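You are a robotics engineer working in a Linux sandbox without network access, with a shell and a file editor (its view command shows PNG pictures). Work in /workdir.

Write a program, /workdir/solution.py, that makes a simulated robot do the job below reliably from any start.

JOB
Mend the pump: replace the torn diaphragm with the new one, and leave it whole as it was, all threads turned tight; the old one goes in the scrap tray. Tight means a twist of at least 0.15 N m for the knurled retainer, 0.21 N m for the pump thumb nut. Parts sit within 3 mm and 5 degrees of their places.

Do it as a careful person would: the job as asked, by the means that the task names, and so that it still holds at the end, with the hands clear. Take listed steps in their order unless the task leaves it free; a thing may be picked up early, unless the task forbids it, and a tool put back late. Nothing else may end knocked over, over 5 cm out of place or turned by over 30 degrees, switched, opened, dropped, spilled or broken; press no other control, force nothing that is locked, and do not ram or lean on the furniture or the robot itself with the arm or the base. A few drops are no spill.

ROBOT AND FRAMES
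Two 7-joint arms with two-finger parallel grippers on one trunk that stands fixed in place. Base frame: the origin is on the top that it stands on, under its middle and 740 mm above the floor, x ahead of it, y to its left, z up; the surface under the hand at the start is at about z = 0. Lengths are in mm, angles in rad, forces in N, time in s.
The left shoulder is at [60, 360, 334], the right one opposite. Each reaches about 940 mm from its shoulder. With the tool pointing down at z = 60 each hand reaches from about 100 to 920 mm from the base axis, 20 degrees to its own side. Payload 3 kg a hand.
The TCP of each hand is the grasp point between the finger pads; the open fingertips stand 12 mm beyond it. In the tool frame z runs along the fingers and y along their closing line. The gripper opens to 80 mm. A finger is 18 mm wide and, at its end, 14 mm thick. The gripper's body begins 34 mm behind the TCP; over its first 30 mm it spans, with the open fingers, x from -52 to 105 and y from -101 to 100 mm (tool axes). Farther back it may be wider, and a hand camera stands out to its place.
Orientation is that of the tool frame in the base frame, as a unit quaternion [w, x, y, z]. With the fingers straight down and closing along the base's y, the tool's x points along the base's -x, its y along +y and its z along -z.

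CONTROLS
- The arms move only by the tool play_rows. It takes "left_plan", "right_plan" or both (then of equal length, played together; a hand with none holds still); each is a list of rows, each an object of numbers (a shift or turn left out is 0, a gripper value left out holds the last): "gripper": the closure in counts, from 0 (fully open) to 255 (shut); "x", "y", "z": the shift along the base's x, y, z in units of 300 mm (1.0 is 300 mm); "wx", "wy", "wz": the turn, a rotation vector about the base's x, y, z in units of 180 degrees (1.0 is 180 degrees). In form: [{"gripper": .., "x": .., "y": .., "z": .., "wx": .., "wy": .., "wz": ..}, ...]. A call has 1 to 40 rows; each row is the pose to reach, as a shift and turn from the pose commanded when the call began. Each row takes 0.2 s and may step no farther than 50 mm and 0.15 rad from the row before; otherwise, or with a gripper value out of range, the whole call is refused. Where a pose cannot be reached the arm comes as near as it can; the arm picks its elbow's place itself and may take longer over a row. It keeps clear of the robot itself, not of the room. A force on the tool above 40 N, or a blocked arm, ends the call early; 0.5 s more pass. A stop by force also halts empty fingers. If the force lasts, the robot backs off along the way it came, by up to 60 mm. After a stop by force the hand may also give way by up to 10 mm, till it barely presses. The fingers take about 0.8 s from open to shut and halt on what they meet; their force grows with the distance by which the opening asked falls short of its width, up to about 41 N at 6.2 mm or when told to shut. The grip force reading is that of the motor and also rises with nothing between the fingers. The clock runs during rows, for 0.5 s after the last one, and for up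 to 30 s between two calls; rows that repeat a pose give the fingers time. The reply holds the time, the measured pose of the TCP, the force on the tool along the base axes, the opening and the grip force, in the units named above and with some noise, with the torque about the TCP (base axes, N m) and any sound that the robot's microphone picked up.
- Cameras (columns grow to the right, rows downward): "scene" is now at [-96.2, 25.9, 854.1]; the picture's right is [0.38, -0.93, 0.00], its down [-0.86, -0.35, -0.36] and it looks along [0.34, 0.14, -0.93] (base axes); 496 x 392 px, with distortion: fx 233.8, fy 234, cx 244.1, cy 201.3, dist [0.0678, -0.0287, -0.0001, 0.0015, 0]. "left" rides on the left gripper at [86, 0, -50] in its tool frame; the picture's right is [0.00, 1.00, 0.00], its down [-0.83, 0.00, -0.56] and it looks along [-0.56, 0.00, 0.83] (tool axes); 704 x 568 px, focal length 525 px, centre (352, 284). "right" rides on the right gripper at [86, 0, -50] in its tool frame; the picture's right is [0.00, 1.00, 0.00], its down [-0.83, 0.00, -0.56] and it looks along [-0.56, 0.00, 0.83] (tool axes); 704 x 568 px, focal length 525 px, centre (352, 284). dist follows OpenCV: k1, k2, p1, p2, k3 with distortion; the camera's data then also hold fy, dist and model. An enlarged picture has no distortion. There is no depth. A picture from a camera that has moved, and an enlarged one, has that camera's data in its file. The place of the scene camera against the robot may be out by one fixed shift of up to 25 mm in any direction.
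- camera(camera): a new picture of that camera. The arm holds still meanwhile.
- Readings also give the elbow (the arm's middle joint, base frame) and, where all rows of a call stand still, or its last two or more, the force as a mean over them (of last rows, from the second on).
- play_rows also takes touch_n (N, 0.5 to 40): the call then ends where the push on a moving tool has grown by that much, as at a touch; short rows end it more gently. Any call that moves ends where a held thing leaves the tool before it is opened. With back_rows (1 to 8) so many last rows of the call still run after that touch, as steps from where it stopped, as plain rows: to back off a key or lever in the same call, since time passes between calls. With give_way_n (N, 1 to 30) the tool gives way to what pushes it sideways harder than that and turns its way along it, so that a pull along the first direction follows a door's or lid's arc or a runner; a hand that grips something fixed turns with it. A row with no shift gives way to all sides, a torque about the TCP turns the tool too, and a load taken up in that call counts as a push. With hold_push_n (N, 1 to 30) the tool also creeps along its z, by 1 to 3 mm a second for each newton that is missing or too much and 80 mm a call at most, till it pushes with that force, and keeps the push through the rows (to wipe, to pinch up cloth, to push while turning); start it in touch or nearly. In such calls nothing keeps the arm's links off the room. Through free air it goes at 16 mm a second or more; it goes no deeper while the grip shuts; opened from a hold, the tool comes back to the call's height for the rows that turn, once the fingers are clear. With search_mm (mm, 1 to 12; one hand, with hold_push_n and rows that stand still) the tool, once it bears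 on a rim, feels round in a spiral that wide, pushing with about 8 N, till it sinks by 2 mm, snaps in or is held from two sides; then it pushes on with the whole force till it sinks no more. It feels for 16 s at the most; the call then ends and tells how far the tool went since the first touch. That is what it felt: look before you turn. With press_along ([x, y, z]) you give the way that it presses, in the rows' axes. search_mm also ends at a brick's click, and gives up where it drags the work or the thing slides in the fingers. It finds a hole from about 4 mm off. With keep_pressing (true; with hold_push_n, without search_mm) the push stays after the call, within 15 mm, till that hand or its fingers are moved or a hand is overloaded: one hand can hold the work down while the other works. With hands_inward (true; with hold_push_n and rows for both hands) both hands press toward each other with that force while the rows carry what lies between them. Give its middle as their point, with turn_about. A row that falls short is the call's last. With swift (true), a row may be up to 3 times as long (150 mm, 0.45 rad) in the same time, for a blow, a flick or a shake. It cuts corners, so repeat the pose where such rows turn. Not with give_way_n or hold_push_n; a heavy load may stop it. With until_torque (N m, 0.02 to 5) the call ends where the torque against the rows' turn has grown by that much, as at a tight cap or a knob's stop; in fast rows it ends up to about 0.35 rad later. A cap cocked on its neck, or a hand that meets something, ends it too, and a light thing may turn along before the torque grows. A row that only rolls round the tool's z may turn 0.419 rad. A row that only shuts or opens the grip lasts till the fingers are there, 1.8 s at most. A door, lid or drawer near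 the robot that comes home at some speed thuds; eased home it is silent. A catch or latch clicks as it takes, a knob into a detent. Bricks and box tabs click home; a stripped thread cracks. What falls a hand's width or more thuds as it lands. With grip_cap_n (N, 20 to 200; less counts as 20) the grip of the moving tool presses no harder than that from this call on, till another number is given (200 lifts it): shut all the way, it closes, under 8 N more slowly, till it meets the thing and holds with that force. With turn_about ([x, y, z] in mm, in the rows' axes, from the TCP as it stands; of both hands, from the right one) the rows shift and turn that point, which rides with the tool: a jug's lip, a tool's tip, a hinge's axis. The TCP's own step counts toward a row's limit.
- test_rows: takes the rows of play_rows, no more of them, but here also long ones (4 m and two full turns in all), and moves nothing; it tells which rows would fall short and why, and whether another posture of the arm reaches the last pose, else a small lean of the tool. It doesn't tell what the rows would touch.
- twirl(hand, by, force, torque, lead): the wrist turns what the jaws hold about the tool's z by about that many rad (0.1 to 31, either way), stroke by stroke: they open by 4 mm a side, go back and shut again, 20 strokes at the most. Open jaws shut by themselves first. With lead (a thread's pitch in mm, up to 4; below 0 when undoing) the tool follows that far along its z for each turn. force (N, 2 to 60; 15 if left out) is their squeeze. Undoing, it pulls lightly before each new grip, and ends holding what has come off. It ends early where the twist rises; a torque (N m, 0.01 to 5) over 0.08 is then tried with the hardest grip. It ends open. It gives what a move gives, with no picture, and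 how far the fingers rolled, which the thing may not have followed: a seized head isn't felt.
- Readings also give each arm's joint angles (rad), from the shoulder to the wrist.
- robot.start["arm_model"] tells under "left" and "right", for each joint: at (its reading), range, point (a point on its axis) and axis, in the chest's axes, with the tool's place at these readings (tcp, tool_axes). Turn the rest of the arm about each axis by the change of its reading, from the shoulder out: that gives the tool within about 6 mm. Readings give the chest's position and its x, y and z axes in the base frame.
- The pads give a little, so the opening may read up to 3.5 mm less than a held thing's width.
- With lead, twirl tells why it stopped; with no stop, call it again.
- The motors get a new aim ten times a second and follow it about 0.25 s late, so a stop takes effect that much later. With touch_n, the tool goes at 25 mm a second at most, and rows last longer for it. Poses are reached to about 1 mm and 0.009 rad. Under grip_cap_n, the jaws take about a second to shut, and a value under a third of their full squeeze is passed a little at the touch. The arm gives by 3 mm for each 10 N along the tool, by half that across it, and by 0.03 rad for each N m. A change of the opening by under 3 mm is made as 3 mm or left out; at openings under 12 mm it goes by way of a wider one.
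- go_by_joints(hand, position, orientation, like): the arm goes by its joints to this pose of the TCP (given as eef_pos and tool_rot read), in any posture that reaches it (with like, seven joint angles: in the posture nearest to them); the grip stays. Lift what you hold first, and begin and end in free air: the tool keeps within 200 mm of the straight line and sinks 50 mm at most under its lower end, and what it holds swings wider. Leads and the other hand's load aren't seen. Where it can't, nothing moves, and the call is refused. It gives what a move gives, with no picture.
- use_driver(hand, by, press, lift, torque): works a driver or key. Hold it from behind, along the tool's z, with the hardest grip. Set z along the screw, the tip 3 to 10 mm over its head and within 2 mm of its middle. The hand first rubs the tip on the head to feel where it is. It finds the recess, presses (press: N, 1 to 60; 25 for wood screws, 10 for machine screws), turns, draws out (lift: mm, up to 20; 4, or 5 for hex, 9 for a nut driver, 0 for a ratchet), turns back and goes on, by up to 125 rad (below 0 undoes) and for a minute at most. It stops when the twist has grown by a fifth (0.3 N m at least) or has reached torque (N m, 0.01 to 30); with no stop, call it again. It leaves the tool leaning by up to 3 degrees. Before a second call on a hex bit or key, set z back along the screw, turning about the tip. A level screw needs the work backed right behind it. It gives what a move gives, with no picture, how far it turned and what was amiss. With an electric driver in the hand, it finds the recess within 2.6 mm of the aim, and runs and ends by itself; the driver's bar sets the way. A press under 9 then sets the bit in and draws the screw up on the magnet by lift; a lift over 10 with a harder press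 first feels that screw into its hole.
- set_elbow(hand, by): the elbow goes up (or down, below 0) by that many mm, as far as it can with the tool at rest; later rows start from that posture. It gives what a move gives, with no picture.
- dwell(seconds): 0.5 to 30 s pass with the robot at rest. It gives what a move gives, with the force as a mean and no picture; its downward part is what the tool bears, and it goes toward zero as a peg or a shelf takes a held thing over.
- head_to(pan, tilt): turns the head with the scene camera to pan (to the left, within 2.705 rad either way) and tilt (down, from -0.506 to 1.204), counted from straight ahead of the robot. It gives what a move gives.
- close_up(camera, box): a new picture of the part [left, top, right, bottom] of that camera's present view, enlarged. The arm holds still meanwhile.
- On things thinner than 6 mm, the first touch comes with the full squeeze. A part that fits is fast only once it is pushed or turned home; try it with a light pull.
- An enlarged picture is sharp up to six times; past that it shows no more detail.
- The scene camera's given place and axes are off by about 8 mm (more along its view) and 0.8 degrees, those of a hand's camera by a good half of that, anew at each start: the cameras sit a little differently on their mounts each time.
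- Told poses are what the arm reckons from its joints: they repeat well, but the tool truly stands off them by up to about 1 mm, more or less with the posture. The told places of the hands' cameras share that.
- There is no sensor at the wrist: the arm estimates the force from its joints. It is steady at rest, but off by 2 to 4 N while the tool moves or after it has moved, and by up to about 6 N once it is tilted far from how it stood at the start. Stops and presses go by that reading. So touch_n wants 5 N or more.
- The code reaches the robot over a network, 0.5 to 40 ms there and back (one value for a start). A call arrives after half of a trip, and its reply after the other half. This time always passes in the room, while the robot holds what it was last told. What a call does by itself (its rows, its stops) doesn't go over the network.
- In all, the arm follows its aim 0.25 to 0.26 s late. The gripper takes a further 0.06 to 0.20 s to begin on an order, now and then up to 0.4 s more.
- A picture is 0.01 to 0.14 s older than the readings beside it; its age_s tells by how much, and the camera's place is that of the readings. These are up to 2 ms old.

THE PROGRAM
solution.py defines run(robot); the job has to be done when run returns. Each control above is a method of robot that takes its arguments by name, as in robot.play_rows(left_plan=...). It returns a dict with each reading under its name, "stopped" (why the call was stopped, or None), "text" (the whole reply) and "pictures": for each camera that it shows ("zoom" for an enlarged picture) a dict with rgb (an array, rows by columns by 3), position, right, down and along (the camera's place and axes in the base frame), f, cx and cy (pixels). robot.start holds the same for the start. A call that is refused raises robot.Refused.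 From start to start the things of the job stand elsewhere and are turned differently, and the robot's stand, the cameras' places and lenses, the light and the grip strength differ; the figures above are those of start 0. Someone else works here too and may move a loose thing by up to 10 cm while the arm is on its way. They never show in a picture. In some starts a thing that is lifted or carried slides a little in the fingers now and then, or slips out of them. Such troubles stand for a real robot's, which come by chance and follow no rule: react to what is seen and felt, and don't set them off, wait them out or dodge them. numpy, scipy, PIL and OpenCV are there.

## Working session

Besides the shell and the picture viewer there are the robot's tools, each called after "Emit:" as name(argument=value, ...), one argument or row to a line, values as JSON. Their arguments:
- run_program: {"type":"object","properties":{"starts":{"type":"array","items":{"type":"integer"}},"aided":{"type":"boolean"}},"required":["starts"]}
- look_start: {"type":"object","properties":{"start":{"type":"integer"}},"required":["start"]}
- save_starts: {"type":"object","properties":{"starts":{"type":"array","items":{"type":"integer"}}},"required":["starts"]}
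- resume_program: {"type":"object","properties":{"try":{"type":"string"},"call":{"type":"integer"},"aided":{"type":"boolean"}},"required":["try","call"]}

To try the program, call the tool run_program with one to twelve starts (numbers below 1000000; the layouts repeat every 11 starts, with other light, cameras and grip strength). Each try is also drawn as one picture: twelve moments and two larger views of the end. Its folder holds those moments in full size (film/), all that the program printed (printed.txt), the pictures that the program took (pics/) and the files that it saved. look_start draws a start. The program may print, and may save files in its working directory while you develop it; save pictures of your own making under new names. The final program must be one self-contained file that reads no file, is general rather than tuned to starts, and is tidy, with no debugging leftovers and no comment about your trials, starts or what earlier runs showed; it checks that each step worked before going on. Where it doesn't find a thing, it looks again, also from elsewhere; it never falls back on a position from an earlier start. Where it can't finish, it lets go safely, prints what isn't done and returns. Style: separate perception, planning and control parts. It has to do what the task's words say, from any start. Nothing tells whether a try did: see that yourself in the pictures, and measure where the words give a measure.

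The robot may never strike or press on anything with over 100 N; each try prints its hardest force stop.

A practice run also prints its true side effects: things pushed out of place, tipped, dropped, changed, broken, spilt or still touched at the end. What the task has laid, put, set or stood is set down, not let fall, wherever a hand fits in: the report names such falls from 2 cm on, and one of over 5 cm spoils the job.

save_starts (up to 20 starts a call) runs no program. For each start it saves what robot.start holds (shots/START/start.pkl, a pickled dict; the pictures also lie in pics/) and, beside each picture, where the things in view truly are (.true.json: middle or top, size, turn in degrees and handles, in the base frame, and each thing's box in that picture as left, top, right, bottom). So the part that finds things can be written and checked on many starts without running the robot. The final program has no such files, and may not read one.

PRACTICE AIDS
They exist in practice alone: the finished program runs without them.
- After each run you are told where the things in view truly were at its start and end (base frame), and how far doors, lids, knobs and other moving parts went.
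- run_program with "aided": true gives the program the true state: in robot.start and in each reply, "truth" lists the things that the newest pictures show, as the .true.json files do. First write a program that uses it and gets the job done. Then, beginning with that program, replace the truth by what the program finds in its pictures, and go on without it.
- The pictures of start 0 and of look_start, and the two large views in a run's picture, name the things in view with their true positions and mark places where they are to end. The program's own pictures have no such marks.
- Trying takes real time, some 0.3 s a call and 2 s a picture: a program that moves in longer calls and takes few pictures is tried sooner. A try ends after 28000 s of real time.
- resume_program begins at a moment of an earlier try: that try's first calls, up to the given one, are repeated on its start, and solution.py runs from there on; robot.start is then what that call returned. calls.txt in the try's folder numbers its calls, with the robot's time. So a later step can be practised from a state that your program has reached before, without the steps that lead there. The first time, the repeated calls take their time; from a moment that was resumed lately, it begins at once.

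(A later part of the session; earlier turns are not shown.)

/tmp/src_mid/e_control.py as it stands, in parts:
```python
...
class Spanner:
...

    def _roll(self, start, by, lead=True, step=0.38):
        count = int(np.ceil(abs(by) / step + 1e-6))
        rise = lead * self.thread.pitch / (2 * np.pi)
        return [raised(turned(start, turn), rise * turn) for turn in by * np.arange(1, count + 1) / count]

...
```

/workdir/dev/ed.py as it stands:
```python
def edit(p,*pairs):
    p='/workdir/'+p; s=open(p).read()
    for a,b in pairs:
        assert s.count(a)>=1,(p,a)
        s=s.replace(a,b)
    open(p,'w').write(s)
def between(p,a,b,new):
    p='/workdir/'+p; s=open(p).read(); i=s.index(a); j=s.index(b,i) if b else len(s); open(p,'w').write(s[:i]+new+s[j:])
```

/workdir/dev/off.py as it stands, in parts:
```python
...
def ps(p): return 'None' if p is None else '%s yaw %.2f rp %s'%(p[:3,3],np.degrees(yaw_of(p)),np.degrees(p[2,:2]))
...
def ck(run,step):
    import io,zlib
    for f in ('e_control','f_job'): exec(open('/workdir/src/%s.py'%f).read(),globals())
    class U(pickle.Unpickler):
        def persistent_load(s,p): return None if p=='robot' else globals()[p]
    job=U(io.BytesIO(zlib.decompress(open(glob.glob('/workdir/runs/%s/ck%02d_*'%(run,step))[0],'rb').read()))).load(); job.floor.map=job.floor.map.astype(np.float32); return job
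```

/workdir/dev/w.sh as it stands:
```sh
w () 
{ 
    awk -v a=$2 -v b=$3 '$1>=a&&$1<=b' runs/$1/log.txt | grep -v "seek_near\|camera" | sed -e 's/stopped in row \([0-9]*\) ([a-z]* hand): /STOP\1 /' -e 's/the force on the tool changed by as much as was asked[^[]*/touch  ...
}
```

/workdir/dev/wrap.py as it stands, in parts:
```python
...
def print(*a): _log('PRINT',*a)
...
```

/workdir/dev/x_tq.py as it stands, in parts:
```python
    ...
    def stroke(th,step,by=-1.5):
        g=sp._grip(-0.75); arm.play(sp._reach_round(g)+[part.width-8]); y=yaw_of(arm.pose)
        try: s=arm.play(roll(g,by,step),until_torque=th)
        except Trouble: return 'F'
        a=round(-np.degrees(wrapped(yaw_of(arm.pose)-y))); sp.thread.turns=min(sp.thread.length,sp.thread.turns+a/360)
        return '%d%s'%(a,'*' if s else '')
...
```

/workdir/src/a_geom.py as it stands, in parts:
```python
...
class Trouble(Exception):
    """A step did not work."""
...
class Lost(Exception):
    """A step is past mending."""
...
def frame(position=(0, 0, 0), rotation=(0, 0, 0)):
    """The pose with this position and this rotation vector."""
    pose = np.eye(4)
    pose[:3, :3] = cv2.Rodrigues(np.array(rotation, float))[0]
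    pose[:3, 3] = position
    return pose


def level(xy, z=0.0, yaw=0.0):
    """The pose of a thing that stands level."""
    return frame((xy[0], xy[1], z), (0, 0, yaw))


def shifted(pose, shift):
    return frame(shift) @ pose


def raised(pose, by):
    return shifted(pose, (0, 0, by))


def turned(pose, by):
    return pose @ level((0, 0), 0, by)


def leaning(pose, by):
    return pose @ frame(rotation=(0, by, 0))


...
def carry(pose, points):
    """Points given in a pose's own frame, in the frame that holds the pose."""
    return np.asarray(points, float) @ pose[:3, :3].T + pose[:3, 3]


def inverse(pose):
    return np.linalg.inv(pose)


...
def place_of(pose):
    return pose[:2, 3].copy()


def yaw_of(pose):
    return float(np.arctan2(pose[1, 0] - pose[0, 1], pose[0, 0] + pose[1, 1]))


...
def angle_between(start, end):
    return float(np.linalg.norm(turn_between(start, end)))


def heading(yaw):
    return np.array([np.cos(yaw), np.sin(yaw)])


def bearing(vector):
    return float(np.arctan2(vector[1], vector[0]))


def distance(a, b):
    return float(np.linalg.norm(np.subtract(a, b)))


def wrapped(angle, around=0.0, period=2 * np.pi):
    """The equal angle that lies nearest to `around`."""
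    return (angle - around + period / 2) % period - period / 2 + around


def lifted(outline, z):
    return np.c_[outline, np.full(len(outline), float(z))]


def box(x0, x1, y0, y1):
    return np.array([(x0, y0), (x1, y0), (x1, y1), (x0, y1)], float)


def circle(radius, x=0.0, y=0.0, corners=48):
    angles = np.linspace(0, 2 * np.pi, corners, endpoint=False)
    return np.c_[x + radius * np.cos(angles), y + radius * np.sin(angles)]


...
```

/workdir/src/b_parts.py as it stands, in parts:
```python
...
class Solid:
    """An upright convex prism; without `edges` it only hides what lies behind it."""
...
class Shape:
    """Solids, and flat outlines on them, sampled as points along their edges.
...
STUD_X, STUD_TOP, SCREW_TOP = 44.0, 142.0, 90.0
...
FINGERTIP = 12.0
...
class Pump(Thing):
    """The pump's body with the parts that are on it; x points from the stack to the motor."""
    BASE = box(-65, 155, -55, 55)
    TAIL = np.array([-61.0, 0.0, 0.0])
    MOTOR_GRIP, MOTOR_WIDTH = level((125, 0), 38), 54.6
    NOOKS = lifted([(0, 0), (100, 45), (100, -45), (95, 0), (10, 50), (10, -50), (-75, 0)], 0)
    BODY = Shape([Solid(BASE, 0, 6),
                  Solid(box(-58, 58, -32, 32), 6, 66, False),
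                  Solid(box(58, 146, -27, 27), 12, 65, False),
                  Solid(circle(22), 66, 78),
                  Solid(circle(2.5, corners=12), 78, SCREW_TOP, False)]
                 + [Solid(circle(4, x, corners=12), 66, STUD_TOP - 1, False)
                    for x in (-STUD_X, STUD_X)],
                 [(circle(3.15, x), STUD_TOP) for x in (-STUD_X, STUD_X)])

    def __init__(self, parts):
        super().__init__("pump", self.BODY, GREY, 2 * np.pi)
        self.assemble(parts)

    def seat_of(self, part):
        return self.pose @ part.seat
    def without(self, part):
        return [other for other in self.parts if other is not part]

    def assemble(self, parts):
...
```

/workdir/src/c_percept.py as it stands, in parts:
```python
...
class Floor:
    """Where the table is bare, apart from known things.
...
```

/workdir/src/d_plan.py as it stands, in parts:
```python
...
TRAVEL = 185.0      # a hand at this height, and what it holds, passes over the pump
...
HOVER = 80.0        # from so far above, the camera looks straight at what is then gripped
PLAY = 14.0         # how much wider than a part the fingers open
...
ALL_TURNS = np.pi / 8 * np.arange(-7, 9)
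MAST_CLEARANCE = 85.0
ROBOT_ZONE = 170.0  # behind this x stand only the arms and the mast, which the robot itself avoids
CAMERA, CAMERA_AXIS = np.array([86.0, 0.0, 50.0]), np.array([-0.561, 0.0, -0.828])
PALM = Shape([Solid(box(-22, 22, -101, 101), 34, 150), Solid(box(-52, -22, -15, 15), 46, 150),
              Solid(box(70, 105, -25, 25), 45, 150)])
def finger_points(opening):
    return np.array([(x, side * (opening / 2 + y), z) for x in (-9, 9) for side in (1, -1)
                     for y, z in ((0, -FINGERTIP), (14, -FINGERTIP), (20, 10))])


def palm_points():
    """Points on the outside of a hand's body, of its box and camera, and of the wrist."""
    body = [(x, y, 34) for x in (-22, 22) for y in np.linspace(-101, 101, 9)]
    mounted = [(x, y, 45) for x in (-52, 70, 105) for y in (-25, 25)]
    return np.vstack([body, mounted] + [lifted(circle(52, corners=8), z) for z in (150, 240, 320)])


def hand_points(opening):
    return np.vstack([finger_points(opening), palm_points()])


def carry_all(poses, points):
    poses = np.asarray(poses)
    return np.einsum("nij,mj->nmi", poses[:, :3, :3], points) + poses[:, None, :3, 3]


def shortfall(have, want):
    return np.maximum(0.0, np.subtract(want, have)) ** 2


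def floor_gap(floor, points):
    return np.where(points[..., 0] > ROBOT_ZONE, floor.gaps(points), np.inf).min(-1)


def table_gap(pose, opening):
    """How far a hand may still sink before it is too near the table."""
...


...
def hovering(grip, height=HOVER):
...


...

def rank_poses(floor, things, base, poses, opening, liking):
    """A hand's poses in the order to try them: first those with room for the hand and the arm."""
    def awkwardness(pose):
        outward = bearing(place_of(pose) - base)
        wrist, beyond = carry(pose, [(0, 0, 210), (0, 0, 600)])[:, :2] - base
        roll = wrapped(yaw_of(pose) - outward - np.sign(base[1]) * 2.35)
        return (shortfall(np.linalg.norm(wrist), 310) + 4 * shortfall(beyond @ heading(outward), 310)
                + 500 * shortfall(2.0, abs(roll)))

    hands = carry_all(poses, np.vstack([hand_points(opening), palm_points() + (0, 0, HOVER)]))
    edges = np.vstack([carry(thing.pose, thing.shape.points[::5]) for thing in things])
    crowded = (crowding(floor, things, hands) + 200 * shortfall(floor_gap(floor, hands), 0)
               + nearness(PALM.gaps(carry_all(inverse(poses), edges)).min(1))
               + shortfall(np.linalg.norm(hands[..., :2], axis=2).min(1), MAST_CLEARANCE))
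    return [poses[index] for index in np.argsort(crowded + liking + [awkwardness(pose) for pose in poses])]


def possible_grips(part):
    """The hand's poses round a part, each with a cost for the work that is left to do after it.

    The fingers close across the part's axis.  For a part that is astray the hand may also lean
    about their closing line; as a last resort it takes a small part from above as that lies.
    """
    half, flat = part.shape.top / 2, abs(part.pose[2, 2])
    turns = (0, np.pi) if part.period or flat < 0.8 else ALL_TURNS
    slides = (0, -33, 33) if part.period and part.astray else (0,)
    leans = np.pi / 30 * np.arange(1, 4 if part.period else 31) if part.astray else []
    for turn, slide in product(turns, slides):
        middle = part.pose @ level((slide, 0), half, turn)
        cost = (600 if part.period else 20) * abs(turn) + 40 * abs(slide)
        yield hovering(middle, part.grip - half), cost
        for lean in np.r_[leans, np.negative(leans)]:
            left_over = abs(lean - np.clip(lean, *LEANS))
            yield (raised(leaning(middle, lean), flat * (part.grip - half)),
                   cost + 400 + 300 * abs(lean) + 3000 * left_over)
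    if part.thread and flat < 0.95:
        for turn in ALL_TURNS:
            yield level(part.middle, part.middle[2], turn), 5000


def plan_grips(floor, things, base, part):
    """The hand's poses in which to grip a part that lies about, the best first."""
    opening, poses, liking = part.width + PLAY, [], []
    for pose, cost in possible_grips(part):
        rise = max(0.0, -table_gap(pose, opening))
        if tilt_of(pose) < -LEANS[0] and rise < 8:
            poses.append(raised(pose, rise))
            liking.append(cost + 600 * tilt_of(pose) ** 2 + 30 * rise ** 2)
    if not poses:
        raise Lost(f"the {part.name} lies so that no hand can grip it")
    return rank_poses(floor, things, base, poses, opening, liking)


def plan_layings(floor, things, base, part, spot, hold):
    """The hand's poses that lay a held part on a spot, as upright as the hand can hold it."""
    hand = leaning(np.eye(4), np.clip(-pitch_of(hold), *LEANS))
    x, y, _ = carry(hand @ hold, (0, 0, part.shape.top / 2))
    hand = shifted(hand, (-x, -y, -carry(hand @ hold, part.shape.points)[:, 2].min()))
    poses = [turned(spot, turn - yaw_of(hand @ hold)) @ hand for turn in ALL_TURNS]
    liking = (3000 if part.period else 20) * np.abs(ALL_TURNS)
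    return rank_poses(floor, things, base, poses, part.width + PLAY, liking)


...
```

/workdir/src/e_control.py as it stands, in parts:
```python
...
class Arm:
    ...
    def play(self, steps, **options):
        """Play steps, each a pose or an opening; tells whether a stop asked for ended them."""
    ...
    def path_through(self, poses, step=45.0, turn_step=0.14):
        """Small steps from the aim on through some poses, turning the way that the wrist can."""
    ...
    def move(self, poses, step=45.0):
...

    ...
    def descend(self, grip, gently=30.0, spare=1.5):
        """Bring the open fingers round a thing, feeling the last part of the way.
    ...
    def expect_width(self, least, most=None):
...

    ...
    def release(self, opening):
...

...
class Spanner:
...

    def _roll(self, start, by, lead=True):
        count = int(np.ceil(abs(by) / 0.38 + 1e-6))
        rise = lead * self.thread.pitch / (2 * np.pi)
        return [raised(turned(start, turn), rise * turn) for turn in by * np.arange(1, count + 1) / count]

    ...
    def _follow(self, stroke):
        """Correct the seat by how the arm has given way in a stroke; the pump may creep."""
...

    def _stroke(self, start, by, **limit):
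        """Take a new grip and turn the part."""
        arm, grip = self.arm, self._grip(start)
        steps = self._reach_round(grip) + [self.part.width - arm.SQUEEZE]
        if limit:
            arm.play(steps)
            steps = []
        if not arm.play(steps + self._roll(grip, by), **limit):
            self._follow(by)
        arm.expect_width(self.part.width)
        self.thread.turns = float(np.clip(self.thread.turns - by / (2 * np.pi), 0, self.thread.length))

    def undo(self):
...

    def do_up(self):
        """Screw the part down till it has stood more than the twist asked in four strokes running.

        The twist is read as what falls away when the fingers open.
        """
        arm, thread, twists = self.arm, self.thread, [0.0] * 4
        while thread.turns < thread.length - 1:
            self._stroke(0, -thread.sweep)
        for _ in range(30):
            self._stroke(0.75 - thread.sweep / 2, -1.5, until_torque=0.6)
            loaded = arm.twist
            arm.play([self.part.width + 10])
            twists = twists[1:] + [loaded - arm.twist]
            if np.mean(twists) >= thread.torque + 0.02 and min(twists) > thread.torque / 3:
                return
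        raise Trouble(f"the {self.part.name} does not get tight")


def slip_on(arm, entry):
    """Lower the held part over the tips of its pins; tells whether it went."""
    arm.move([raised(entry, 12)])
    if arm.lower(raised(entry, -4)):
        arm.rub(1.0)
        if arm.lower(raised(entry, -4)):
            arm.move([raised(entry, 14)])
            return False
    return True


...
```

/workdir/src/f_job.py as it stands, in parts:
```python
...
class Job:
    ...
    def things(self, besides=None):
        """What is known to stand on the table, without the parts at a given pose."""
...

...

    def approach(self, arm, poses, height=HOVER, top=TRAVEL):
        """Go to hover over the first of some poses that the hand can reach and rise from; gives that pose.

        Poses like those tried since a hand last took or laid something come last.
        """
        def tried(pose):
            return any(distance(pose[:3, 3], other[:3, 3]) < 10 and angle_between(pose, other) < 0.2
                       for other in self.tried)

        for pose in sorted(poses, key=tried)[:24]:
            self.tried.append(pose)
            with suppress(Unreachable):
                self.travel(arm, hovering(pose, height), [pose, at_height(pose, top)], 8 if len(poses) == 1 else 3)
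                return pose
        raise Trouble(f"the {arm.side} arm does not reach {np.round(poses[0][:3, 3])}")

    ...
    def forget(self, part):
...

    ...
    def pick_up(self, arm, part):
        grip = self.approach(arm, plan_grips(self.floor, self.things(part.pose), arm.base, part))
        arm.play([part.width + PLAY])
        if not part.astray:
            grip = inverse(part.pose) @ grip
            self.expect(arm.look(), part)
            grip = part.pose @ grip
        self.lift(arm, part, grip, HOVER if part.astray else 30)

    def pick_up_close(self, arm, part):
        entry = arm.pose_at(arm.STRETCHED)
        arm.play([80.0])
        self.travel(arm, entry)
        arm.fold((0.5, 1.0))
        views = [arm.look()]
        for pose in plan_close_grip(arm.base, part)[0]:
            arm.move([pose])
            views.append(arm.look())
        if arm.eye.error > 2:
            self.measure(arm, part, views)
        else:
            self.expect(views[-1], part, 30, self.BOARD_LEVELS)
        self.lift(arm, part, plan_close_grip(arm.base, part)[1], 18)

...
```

```bash
cd /workdir
cat > /tmp/e1.py <<'EOF'
exec(open('dev/ed.py').read())
edit('src/e_control.py',
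('''    def _roll(self, start, by, lead=True):
        count = int(np.ceil(abs(by) / 0.38 + 1e-6))
''','''    def _roll(self, start, by, lead=True, step=0.38):
        count = int(np.ceil(abs(by) / step + 1e-6))
'''),
('''    def _stroke(self, start, by, **limit):
        """Take a new grip and turn the part."""
''','''    def _stroke(self, start, by, step=0.38, **limit):
        """Take a new grip and turn the part; gives how far the hand turned."""
'''),
('''        if not arm.play(steps + self._roll(grip, by), **limit):
            self._follow(by)
        arm.expect_width(self.part.width)
        self.thread.turns = float(np.clip(self.thread.turns - by / (2 * np.pi), 0, self.thread.length))
''','''        if not arm.play(steps + self._roll(grip, by, step=step), **limit) and abs(by) > 1:
            self._follow(by)
        arm.expect_width(self.part.width)
        self.thread.turns = float(np.clip(self.thread.turns - by / (2 * np.pi), 0, self.thread.length))
        return angle_between(grip, arm.pose)
'''))
between('src/e_control.py','    def do_up(self):','def slip_on(','''    def do_up(self):
        """Screw the part down till three strokes running stop at once, on more than the twist asked.

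        The wrist springs back from such a stop, so a last stroke runs on till the fingers slip.
        """
        thread, start, stops = self.thread, 0.75 - self.thread.sweep / 2, 0
        while thread.turns < thread.length - 1:
            self._stroke(0, -thread.sweep)
        for margin in np.linspace(0.14, 0.02, 25):
            turn = self._stroke(start, -1.5, until_torque=thread.torque + margin)
            stops = stops + 1 if turn < 0.5 else 0
            if stops == 3:
                self._stroke(start, -0.8, step=0.15)
                return self.arm.release(self.part.width + 10)
        raise Trouble(f"the {self.part.name} does not get tight")


''')
between('src/d_plan.py','def rank_poses(','def possible_grips(','''def assess(floor, things, poses, opening):
    """For each pose that a hand comes down to, the least gap to anything, and a cost for coming near."""
    hands = carry_all(poses, np.vstack([hand_points(opening), palm_points() + (0, 0, HOVER)]))
    edges = np.vstack([carry(thing.pose, thing.shape.points[::5]) for thing in things])
    known = [thing.gaps(hands).min(1) for thing in things] + [PALM.gaps(carry_all(inverse(poses), edges)).min(1)]
    unknown, mast = floor_gap(floor, hands), np.linalg.norm(hands[..., :2], axis=2).min(1)
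    return np.min(known + [unknown], 0), (sum(map(nearness, known)) + shortfall(mast, MAST_CLEARANCE)
                                          + shortfall(unknown, 20) + 200 * shortfall(unknown, 0))


def awkwardness(floor, base, pose):
    """A cost for a pose in which the arm is cramped or twisted, or its forearm lacks room."""
    outward = bearing(place_of(pose) - base)
    wrist, beyond = carry(pose, [(0, 0, 210), (0, 0, 600)])
    forearm = carry(level(wrist, wrist[2], outward), FOREARM)
    roll = wrapped(yaw_of(pose) - outward - np.sign(base[1]) * 2.35)
    return (shortfall(distance(wrist[:2], base), 310) + 4 * shortfall((beyond[:2] - base) @ heading(outward), 310)
            + 500 * shortfall(2.0, abs(roll)) + 4 * shortfall(floor_gap(floor, forearm), 40))


def rank_poses(floor, things, base, poses, opening, liking):
    """A hand's poses in the order to try them, without those that lack room which others have."""
    gaps, costs = assess(floor, things, poses, opening)
    order = np.argsort(costs + liking + [awkwardness(floor, base, pose) for pose in poses])
    return [poses[index] for index in order if gaps[index] > min(gaps.max(), 0) - 4]


''')
edit('src/d_plan.py',
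('''PALM = Shape(''','''FOREARM = np.array([(-60.0, 130.0, -30.0)])  # where it bulges, from the wrist, with x away from the base
PALM = Shape('''),
('''    if not poses:
        raise Lost(f"the {part.name} lies so that no hand can grip it")
    return rank_poses(floor, things, base, poses, opening, liking)
''','''    return poses and rank_poses(floor, things, base, poses, opening, liking)


def pushing_poses(part, angle):
    """The poses of a shut hand behind a part, to push it toward an angle."""
    edges = carry(part.pose, part.shape.points)
    behind = level(part.middle, 0, angle) @ frame((((edges - part.middle)[:, :2] @ heading(angle)).min() - 20, 0, 0))
    for aside, turn, lean, z in product((0, 12, -12) if part.period else (0,), (1.57, -1.57), (0, 0.35, -0.35), (0.5, 7)):
        pose = leaning(behind @ level((0, aside), 0, turn), lean)
        if z < edges[:, 2].max() - 3:
            yield raised(pose, z - table_gap(pose, 0)), 10 * abs(aside) + 500 * abs(lean) + 10 * z


def plan_pushes(floor, things, base, part):
    """Ways to shove a part to where it is easier to grip, the best first: the hand's pose and shift."""
    def hindrance(shift):
        place = (part.middle + shift)[:2]
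        grips = [level(place, max(part.grip, FINGERTIP), yaw_of(part.pose) + turn)
                 for turn in ALL_TURNS[7::8] if part.period] or [level(place, part.grip, turn) for turn in ALL_TURNS]
        return min(assess(floor, things, grips, part.width + PLAY)[1]
                   + [awkwardness(floor, base, grip) for grip in grips])

    core, worth, pushes = carry(part.pose, part.shape.core), hindrance(0) / 2 - 200, []
    for angle, run in product(yaw_of(part.pose) + ALL_TURNS[3::4 if part.period else 1], (50, 100, 150)):
        way = np.outer(np.linspace(0, run, 6), (*heading(angle), 0))
        left = hindrance(way[-1])
        if left < worth and all(thing.gaps(core + way[:, None]).min() > -2 for thing in things):
            for pose, cost in pushing_poses(part, angle):
                gaps, costs = assess(floor, things, [shifted(pose, shift) for shift in way], 0)
                if gaps.min() > 0:
                    pushes.append((left + 3 * run + cost + costs.max() + awkwardness(floor, base, pose), pose, way[-1]))
    return [push[1:] for push in sorted(pushes, key=lambda push: push[0])]
'''))
edit('src/f_job.py',
('''    def approach(self, arm, poses, height=HOVER, top=TRAVEL):
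        """Go to hover over the first of some poses that the hand can reach and rise from; gives that pose.

        Poses like those tried since a hand last took or laid something come last.
        """
        def tried(pose):
            return any(distance(pose[:3, 3], other[:3, 3]) < 10 and angle_between(pose, other) < 0.2
                       for other in self.tried)

        for pose in sorted(poses, key=tried)[:24]:
''','''    def has_tried(self, pose):
        """Whether a like pose was tried since a hand last took or laid something."""
        return any(distance(pose[:3, 3], other[:3, 3]) < 10 and angle_between(pose, other) < 0.2
                   for other in self.tried)

    def approach(self, arm, poses, height=HOVER, top=TRAVEL):
        """Go to hover over the first of some poses that the hand can reach and rise from; gives that pose."""
        for pose in sorted(poses, key=self.has_tried)[:24]:
'''),
('''        grip = self.approach(arm, plan_grips(self.floor, self.things(part.pose), arm.base, part))
        arm.play([part.width + PLAY])
''','''        things = self.things(part.pose)
        grips = plan_grips(self.floor, things, arm.base, part)
        if part.astray and (not grips or self.has_tried(grips[0])
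                            or assess(self.floor, things, grips[:1], part.width + PLAY)[0] < 0):
            pushes = plan_pushes(self.floor, things, arm.base, part)
            if pushes:
                self.shove(arm, part, pushes)
                raise Trouble(f"the {part.name} had to be shoved into the open")
        if not grips:
            raise Lost(f"the {part.name} lies so that no hand can grip it")
        grip = self.approach(arm, grips)
        arm.play([part.width + PLAY])
'''),
('''    def pick_up_close(self, arm, part):
''','''    def shove(self, arm, part, pushes):
        start = self.approach(arm, [pose for pose, _ in pushes])
        shift = next(shift for pose, shift in pushes if pose is start)
        arm.play([0.0])
        arm.descend(start, HOVER)
        arm.play(arm.path_through([shifted(arm.aim, shift)], 5.0), touch_n=12.0)
        part.pose = shifted(part.pose, (*(place_of(arm.pose) - place_of(start)), 0))
        arm.move([hovering(shifted(arm.aim, -0.05 * shift))])

    def pick_up_close(self, arm, part):
'''))
EOF
python3 /tmp/e1.py; cat > /tmp/t3.py <<'EOF'
exec(open('/workdir/dev/off.py').read())
job=ck('029_start60',3); arm=job.right; pump=job.pump; head,gasket,valve,chamber=job.covers[2:6]
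pump.assemble(pump.without(head))
def test(part,pose):
    part.pose=pose; part.astray=True; things=job.things(pose); t=time.time()
    grips=plan_grips(job.floor,things,arm.base,part)
    room=assess(job.floor,things,grips[:1],part.width+PLAY)[0] if grips else None
    pushes=plan_pushes(job.floor,things,arm.base,part)
    print(part.name,np.round(pose[:3,3]),'grips',len(grips),room,'pushes',len(pushes),[(ps(p),np.round(s)) for p,s in pushes[:1]],'%.1fs'%(time.time()-t))
print(ps(pump.pose),[ (t.name,np.round(t.pose[:2,3])) for t in job.things()])
test(head,frame((219.9,-11.7,16.5))@level((0,0),0,np.radians(-73.7))@frame(rotation=(0.265,0,0))@frame((0,0,-10)))
for x,y,a in ((100,-85,0),(100,85,0),(30,-85,0.2),(0,85,0),(190,0,1.4),(230,0,0),(100,-110,0.8)):
    test(gasket,pump.pose@level((x,y),0,a))
nut=job.nuts[1]; job.forget(nut)
for x,y,z in ((100,-42,6),(100,42,6),(0,47,6),(175,0,0)): test(nut,pump.pose@level((x,y),z,0))
EOF
python3 /tmp/t3.py
```

```text
[240.99 117.88   0.  ] yaw -72.35 rp [0. 0.] [('pump', array([241., 118.])), ('scrap tray', array([147., -67.])), ('thumb nut', array([288., -98.])), ('thumb nut', array([367., -28.]))]
pump head [222. -11.   7.] grips 14 [-4.79] pushes 0 [] 0.7s
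head gasket [190.  -3.   0.] grips 6 [-17.75] pushes 0 [] 0.0s
head gasket [352.  48.   0.] grips 2 [-17.75] pushes 0 [] 0.1s
head gasket [169.  64.   0.] grips 6 [-21.08] pushes 0 [] 0.2s
head gasket [322. 144.   0.] grips 4 [-61.82] pushes 0 [] 0.3s
head gasket [299. -63.   0.] grips 2 [-3.9] pushes 0 [] 0.0s
head gasket [ 311. -101.    0.] grips 6 [5.4] pushes 0 [] 0.0s
head gasket [166. -11.   0.] grips 2 [-0.6] pushes 0 [] 0.0s
thumb nut [231.  10.   6.] grips 8 [-0.42] pushes 0 [] 1.1s
thumb nut [311.  35.   6.] grips 8 [-10.] pushes 0 [] 0.8s
thumb nut [286. 132.   6.] grips 1 [-7.] pushes 0 [] 0.7s
thumb nut [294. -49.   0.] grips 52 [4.83] pushes 34 [('[320.16 -26.85  21.96] yaw -49.90 rp [-19.65   0.  ]', array([-38., -32.,   0.]))] 1.2s
```

```bash
cd /workdir && cat > /tmp/t4.py <<'EOF'
exec(open('/tmp/t3.py').read().split("print(ps(pump.pose)")[0])
def dbg(part,pose):
    part.pose=pose; things=job.things(pose); floor=job.floor; base=arm.base
    def hind(shift):
        place=(part.middle+shift)[:2]
        grips=[level(place,max(part.grip,FINGERTIP),yaw_of(part.pose)+t) for t in (0,np.pi)]
        g,c=assess(floor,things,grips,part.width+PLAY); a=np.array([awkwardness(floor,base,x) for x in grips]); k=np.argmin(c+a); return '%.0f/%.0f/%.0f'%(g[k],c[k],a[k])
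    print(part.name,'now',hind(0)); core=carry(part.pose,part.shape.core)
    for ang in yaw_of(pose)+ALL_TURNS[3::4]:
        for run in (50,100,150):
            way=np.outer(np.linspace(0,run,6),(*heading(ang),0))
            gs=[assess(floor,things,[shifted(p,s) for s in way],0)[0].min() for p,c in pushing_poses(part,ang)]
            print('  %4.0f %3d'%(np.degrees(ang),run),hind(way[-1]),'core',[round(float(t.gaps(core+way[:,None]).min())) for t in things],'hand %.1f'%max(gs))
dbg(head,frame((219.9,-11.7,16.5))@level((0,0),0,np.radians(-73.7))@frame(rotation=(0.265,0,0))@frame((0,0,-10)))
dbg(gasket,pump.pose@level((100,-85),0,0))
m=job.floor.map; im=np.where(m>0,200,60).astype(np.uint8); im=cv2.cvtColor(im,cv2.COLOR_GRAY2BGR)
for t in job.things():
    for s in t.shape.solids: cv2.polylines(im,[((carry(t.pose,lifted(s.outline,0))[:,:2]-Floor.CORNER)/Floor.CELL).astype(np.int32)],True,(0,0,255))
cv2.imwrite('/tmp/a.png',cv2.resize(im[80:400][::-1],None,fx=2,fy=2,interpolation=cv2.INTER_NEAREST))
EOF
python3 /tmp/t4.py
```

```text
pump head now -17/98892/0
  -164  50 -17/98968/0 core [9, -1, 50, 105] hand -15.9
  -164 100 -2/8905/0 core [9, -1, 50, 105] hand -15.9
  -164 150 -2/9901/57 core [9, -2, 50, 105] hand -15.9
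   -74  50 -2/10935/0 core [9, -1, 11, 103] hand -3.9
   -74 100 -2/9772/0 core [9, -1, 7, 103] hand -3.9
   -74 150 13/0/2949 core [9, -1, 7, 103] hand -3.9
    16  50 -17/96375/0 core [-10, -1, 42, 56] hand -3.6
    16 100 -17/126170/0 core [-10, 0, 43, 11] hand -15.9
    16 150 -23/201365/0 core [-10, 0, 43, -2] hand -15.9
   106  50 -17/130706/0 core [6, -1, 50, 105] hand -0.3
   106 100 -22/237107/0 core [5, -1, 50, 105] hand 1.6
   106 150 -22/235299/0 core [4, 0, 50, 105] hand -3.9
head gasket now -18/101293/0
  -162  50 -0/5139/0 core [8, -2, 76, 130] hand -10.1
  -162 100 0/5716/0 core [8, -2, 76, 130] hand -10.1
  -162 150 0/9187/0 core [8, -2, 76, 130] hand -10.1
   -72  50 -18/101293/0 core [8, -2, 38, 124] hand 1.0
   -72 100 0/3700/48 core [8, -2, 28, 124] hand -1.1
   -72 150 5/111/5934 core [8, -2, 28, 124] hand -1.1
    18  50 -17/107226/0 core [-2, -2, 61, 83] hand -10.1
    18 100 -17/140481/0 core [-2, -2, 61, 40] hand -14.0
    18 150 -38/371099/0 core [-2, -2, 61, 18] hand -15.9
   108  50 -21/248137/0 core [8, -2, 76, 130] hand -1.1
   108 100 -22/252839/0 core [8, -2, 76, 130] hand -1.1
   108 150 -20/242107/0 core [8, -2, 76, 130] hand -1.1
```

View /tmp/a.png

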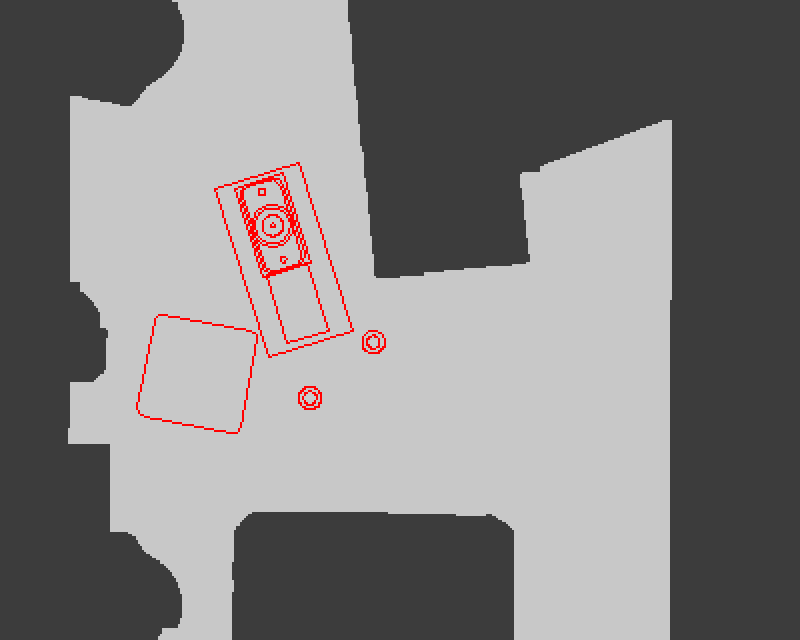

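```bash
cd /workdir && grep "scrap tray" runs/029_start59/log.txt | grep -v seek_near | cut -c1-110; grep -n "STEP 8\|STEP 9\|STEP 20\|wheel" runs/029_start59/log.txt | cut -c1-60; . dev/w.sh; t=$(grep "STEP 20" runs/029_start59/log.txt | awk '{print $1}'); w 029_start59 $t 2050 120 60 | grep -v " r 1 \| r 2 " | head -24; for s in 52 53 54 55 56 57 62; do grep "scrap tray" runs/029_start$s/log.txt | grep -v seek_near | awk '{printf "%s %s %s %s | ", $1,$5,$6,$8}'; echo; done
```

```text
    9.6  find scrap tray [181.9 -112.7 0.0] y16.7 t0.0  [-0. -0. -7.]
  527.7  expect scrap tray [184.1 -113.9 0.0] y16.9 t0.0  
  535.7  expect scrap tray [184.2 -114.0 0.0] y16.9 t0.0  
34:    9.6 wheel
304:  509.2 STEP 8 scrap the torn diaphragm cpu 24
332:  535.7 STEP 9 fetch the new diaphragm cpu 25
1188: 1984.4 STEP 20 put the pump back in its place cpu 44
1198: 1992.7 wheel
 1984.4 #926 r 20 [226.2 76.9 226.4] y-12.3 t0.2 F [0.1 -0.5 0.9] w 38.1 [0.834 -0.091 0.374 2.468 0.052 0.759 -1.758]
 1984.4 expect pump [236.1 117.9 0.0] y-103.8 t0.0 
 1984.4 STEP 20 put the pump back in its place cpu 44
 1985.6 #928 set_ r 0 [226.2 76.9 226.4] y-12.4 t0.2 F [0.0 -0.5 0.9] w 38.1 ['right hand out of reach approached as far
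 1990.5 #930 r 21 [277.6 148.9 360.1] y-141.0 t26.0 F [0.6 -0.6 0.2] w 38.1 [0.735 0.136 0.318 1.827 0.353 1.428 0.283]
 1992.7 #931 r 8 [293.4 169.7 400.8] y-179.9 t34.1 F [0.5 -0.2 0.8] w 38.1 
 1992.7 find pump [235.8 116.3 0.0] y-103.6 t0.0 [ 2.8 0.9 -7.1]
 1992.7 wheel
 1997.9 #934 r 17 [224.3 44.8 185.5] y-103.5 t0.3 F [-0.6 -0.6 0.8] w 38.1 [0.873 -0.086 0.318 2.599 0.051 0.618 -0.188]
 2000.6 #937 r 4 [206.2 -4.9 175.0] y-103.5 t0.4 F [-0.6 -0.1 2.9] w 79.7 
 2002.3 #938 r 6 [206.5 -4.9 86.4] y-103.4 t0.1 F [-0.9 -0.6 0.8] w 79.7 
 2007.6 #939 r 24 t [206.6 -5.5 38.1] y-103.4 t0.1 F [-0.4 0.0 2.3] w 79.7 
 2010.1 #941 r 4 [206.6 -3.9 45.9] y-103.4 t0.4 F [1.4 7.0 -13.1] w 54.8 
 2014.8 #942 r 21 [338.1 50.3 50.0] y-55.3 t0.1 F [6.3 -8.9 -10.4] w 54.8 [0.585 0.44 0.333 2.375 -0.394 0.377 -0.918]
 2019.6 #943 r 21 [171.0 60.2 50.3] y-100.1 t0.5 F [0.6 -0.6 -12.3] w 54.8 [1.037 0.319 0.218 2.588 -0.291 0.243 0.133]
 2024.9 #944 r 19 [41.0 150.9 50.3] y-149.7 t0.3 F [-2.6 -2.1 -11.7] w 54.5 [0.789 0.613 0.737 2.276 -0.841 0.552 1.663]
 2026.2 #945 r 4 [40.1 150.5 45.2] y-149.7 t0.4 F [-3.8 -13.2 9.3] w 54.5 
 2030.8 #947 r 13 [225.0 44.9 184.9] y-149.9 t0.2 F [0.2 -0.2 1.0] w 79.7 [-0.656 0.297 1.798 2.576 -0.469 0.686 0.997]
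 2034.0 #949 r 13 [496.5 -61.8 403.6] y-100.3 t0.2 F [-1.1 -0.7 1.2] w 79.7 [-0.859 0.869 1.888 1.939 -0.815 1.559 -0.19
 2037.8 #950 go_b r 0 [496.9 -61.5 403.9] y-100.6 t0.2 F [-0.7 -0.5 2.0] w 79.7 [0.518 -0.099 0.079 1.998 0.005 1.243 -0
 2042.0 #952 r 18 [292.3 170.3 399.9] y-179.9 t34.0 F [0.4 -1.1 1.4] w 79.7 [0.799 0.258 0.213 1.58 0.442 1.641 0.969]
 2042.0 find pump [150.8 211.7 0.0] y-150.5 t0.0 [ 2.8 0.9 -7.1]
 2042.0 PRINT The pump is mended.
 2042.0 finish
11.1 [130.4 -137.1 y-0.6 | 499.8 [127.4 -139.7 y-0.3 | 508.8 [127.7 -139.7 y-0.3 | 
9.1 [156.4 -109.7 y-16.4 | 510.0 [152.2 -108.2 y-16.4 | 517.9 [152.2 -108.3 y-16.4 | 
9.0 [151.6 -137.8 y-7.8 | 54.9 [151.7 -137.9 y-7.8 | 569.2 [152.0 -134.5 y-7.7 | 577.1 [152.1 -134.8 y-7.7 | 
9.7 [167.4 -61.7 y-29.9 | 531.6 [162.2 -59.8 y-30.0 | 539.7 [162.1 -59.8 y-30.0 | 
9.8 [187.7 -116.7 y-12.0 | 521.7 [181.3 -117.7 y-12.3 | 530.1 [181.2 -118.0 y-12.3 | 
9.1 [133.9 -129.7 y-28.4 | 534.7 [136.0 -128.4 y-28.9 | 542.7 [136.0 -128.7 y-28.8 | 
9.3 [150.3 -108.6 y20.2 | 525.1 [154.1 -106.9 y20.2 | 533.3 [153.9 -106.8 y20.2 | 
```

```bash
cd /workdir && cat > /tmp/t4.py <<'EOF'
exec(open('/tmp/t3.py').read().split("print(ps(pump.pose)")[0])
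def why(poses,things,opening):
    hands=carry_all(poses,np.vstack([hand_points(opening),palm_points()+(0,0,HOVER)]))
    edges=np.vstack([carry(t.pose,t.shape.points[::5]) for t in things])
    return [round(float(t.gaps(hands).min())) for t in things]+['palm',round(float(PALM.gaps(carry_all(inverse(poses),edges)).min())),'floor',round(float(floor_gap(job.floor,hands).min()))]
def dbg(part,pose,angs):
    part.pose=pose; things=job.things(pose); floor=job.floor; base=arm.base
    core=carry(part.pose,part.shape.core)
    for ang in yaw_of(pose)+np.array(angs):
        way=np.outer(np.linspace(0,100,6),(*heading(ang),0))
        print(np.round(pose[:2,3]),'core',[round(float(t.gaps(core+way[:,None]).min())) for t in things])
        for p,c in pushing_poses(part,ang):
            if c>60: print('   ',ps(p),why([shifted(p,s) for s in way],things,0))
nut=job.nuts[1]; job.forget(nut)
dbg(nut,pump.pose@level((100,-42),6,0),[0]); dbg(nut,pump.pose@level((100,42),6,0),[0])
EOF
python3 /tmp/t4.py | cut -c1-130
```

```text
[231.  10.] core [4, 4, 3]
    [220.94  42.39  19.6 ] yaw 17.60 rp [0. 0.] [-12, 6, 22, 'palm', -8, 'floor', 38]
    [220.94  42.39  15.46] yaw 17.60 rp [-19.65   0.  ] [-22, 3, 21, 'palm', -22, 'floor', 3]
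    [220.94  42.39  21.96] yaw 17.60 rp [-19.65   0.  ] [-20, 3, 21, 'palm', -22, 'floor', 3]
    [220.94  42.39  15.46] yaw 17.60 rp [19.65  0.  ] [-1, 5, 23, 'palm', -15, 'floor', 61]
    [220.94  42.39  21.96] yaw 17.60 rp [19.65  0.  ] [-6, 6, 23, 'palm', -15, 'floor', 61]
    [220.94  42.39  19.6 ] yaw -162.31 rp [0. 0.] [-12, 6, 22, 'palm', -8, 'floor', 87]
    [220.94  42.39  15.46] yaw -162.31 rp [-19.65   0.  ] [-1, 0, 23, 'palm', -9, 'floor', 75]
    [220.94  42.39  21.96] yaw -162.31 rp [-19.65   0.  ] [-3, 5, 23, 'palm', -5, 'floor', 75]
    [220.94  42.39  15.46] yaw -162.31 rp [19.65  0.  ] [-22, 3, 21, 'palm', -22, 'floor', 14]
    [220.94  42.39  21.96] yaw -162.31 rp [19.65  0.  ] [-20, 3, 21, 'palm', -22, 'floor', 14]
[311.  35.] core [4, 67, 40]
    [300.98  67.85  19.6 ] yaw 17.60 rp [0. 0.] [-12, 37, 37, 'palm', -8, 'floor', -38]
    [300.98  67.85  15.46] yaw 17.60 rp [-19.65   0.  ] [-1, 49, 40, 'palm', -2, 'floor', -69]
    [300.98  67.85  21.96] yaw 17.60 rp [-19.65   0.  ] [-3, 49, 44, 'palm', -3, 'floor', -69]
    [300.98  67.85  15.46] yaw 17.60 rp [19.65  0.  ] [-22, 27, 23, 'palm', -22, 'floor', -20]
    [300.98  67.85  21.96] yaw 17.60 rp [19.65  0.  ] [-20, 27, 29, 'palm', -22, 'floor', -20]
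    [300.98  67.85  19.6 ] yaw -162.31 rp [0. 0.] [-12, 30, 37, 'palm', -8, 'floor', 8]
    [300.98  67.85  15.46] yaw -162.31 rp [-19.65   0.  ] [-22, -1, 20, 'palm', -22, 'floor', 26]
    [300.98  67.85  21.96] yaw -162.31 rp [-19.65   0.  ] [-20, -1, 23, 'palm', -22, 'floor', 26]
    [300.98  67.85  15.46] yaw -162.31 rp [19.65  0.  ] [-1, 47, 40, 'palm', -15, 'floor', -51]
    [300.98  67.85  21.96] yaw -162.31 rp [19.65  0.  ] [-6, 53, 44, 'palm', -15, 'floor', -50]
```

```bash
cd /workdir && cat > /tmp/e1.py <<'EOF'
exec(open('dev/ed.py').read())
edit('src/b_parts.py',
('''                  Solid(box(58, 146, -27, 27), 12, 65, False),
                  Solid(circle(22), 66, 78),
                  Solid(circle(2.5, corners=12), 78, SCREW_TOP, False)]
''','''                  Solid(circle(22), 66, 78),
                  Solid(circle(2.5, corners=12), 78, SCREW_TOP, False)]
                 + [Solid(box(58, 146, -y, y), 38 - z, 38 + z, False) for y, z in ((27, 15), (22, 22), (15, 27))]
'''))
edit('src/d_plan.py',
('''def floor_gap(floor, points):
    return np.where(points[..., 0] > ROBOT_ZONE, floor.gaps(points), np.inf).min(-1)
''','''def floor_gap(floor, points, taper=0.0):
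    """The least gap to unknown things; with a `taper` they are taken to narrow from a hand's width up."""
    gaps = floor.gaps(points) + taper * np.maximum(points[..., 2] - 100, 0)
    return np.where(points[..., 0] > ROBOT_ZONE, gaps, np.inf).min(-1)
'''),
('''    unknown, mast = floor_gap(floor, hands), np.linalg.norm(hands[..., :2], axis=2).min(1)
    return np.min(known + [unknown], 0), (sum(map(nearness, known)) + shortfall(mast, MAST_CLEARANCE)
                                          + shortfall(unknown, 20) + 200 * shortfall(unknown, 0))
''','''    unknown, mast = floor_gap(floor, hands, 0.5), np.linalg.norm(hands[..., :2], axis=2).min(1)
    return np.min(known + [unknown], 0), (sum(map(nearness, known)) + shortfall(mast, MAST_CLEARANCE)
                                          + shortfall(floor_gap(floor, hands), 20) + 200 * shortfall(unknown, 0))
'''))
between('src/d_plan.py','def pushing_poses(','def plan_layings(','''def pushing_poses(part, angle):
    """The poses of a shut hand behind a part, to push it toward an angle, each with a cost."""
    edges = carry(part.pose, part.shape.points)
    back = ((edges - part.middle)[:, :2] @ heading(angle)).min() - 19
    for aside, turn, lean, z in product((0, 13, -13) if part.period else (0, 4, -4), (np.pi / 2, -np.pi / 2),
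                                        (0, 0.2, -0.2, 0.4, -0.4, -0.6), (0.7, 7)):
        pose = leaning(level(part.middle, 0, angle) @ level((back, aside), 0, turn), lean)
        pose = raised(pose, z - carry(pose, finger_points(0))[:, 2].min())
        if z < edges[:, 2].max() - 3 and table_gap(pose, 0) > 0:
            yield pose, 20 * abs(aside) + 500 * abs(lean) + 10 * z


def plan_pushes(floor, things, base, part):
    """Ways to shove a part to where it is easier to grip, the best first: the hand's pose and shift."""
    def hindrance(shift):
        grips = [level(part.middle + shift, max(part.grip, FINGERTIP), yaw + turn)
                 for turn in ((0, np.pi) if part.period else ALL_TURNS)]
        return min(assess(floor, things, grips, part.width + PLAY)[1]
                   + [awkwardness(floor, base, grip) for grip in grips])

    yaw = yaw_of((part if part.period else things[0]).pose)
    core, worth, pushes = carry(part.pose, part.shape.core), hindrance(0) / 2 - 200, []
    for angle, run in product(yaw + ALL_TURNS[3::4] if part.period else yaw + ALL_TURNS[1::2], (50, 100, 150)):
        way = np.outer(np.linspace(0, run, 5), (*heading(angle), 0))
        left = hindrance(way[-1])
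        if left < worth and all(thing.gaps(core + way[:, None]).min() > -2 for thing in things):
            for pose, cost in pushing_poses(part, angle):
                gaps, costs = assess(floor, things, [shifted(pose, shift) for shift in way], 0)
                if gaps.min() > -2:
                    cost += left + 3 * run + costs.max() + awkwardness(floor, base, pose)
                    pushes.append((cost, pose, way[-1]))
    return [push[1:] for push in sorted(pushes, key=lambda push: push[0])]


''')
EOF
python3 /tmp/e1.py; sed -i 's/^pump.assemble(pump.without(head))/pump.assemble(pump.without(head)); job.tray.pose=shifted(job.tray.pose,(-20,-25,0))/' /tmp/t3.py; python3 /tmp/t3.py | cut -c1-170
```

```text
[240.99 117.88   0.  ] yaw -72.35 rp [0. 0.] [('pump', array([241., 118.])), ('scrap tray', array([127., -92.])), ('thumb nut', array([288., -98.])), ('thumb nut', array(
pump head [222. -11.   7.] grips 14 [-4.79] pushes 6 [('[186.37  56.64  20.55] yaw -163.70 rp [-11.38   0.  ]', array([ 28., -96.,   0.]))] 1.3s
head gasket [190.  -3.   0.] grips 6 [-12.75] pushes 0 [] 0.0s
head gasket [352.  48.   0.] grips 2 [-12.75] pushes 0 [] 0.2s
head gasket [169.  64.   0.] grips 6 [-21.08] pushes 9 [('[194.21  -8.33  12.7 ] yaw -150.89 rp [0. 0.]', array([-73., 131.,   0.]))] 0.4s
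head gasket [322. 144.   0.] grips 4 [-61.82] pushes 0 [] 0.5s
head gasket [299. -63.   0.] grips 2 [-3.9] pushes 0 [] 0.0s
head gasket [ 311. -101.    0.] grips 6 [5.4] pushes 0 [] 0.0s
head gasket [166. -11.   0.] grips 2 [-0.6] pushes 0 [] 0.0s
thumb nut [231.  10.   6.] grips 10 [-0.42] pushes 0 [] 3.2s
thumb nut [311.  35.   6.] grips 10 [-4.45] pushes 0 [] 1.8s
thumb nut [286. 132.   6.] grips 1 [-7.] pushes 0 [] 1.2s
thumb nut [294. -49.   0.] grips 66 [3.] pushes 0 [] 0.4s
```

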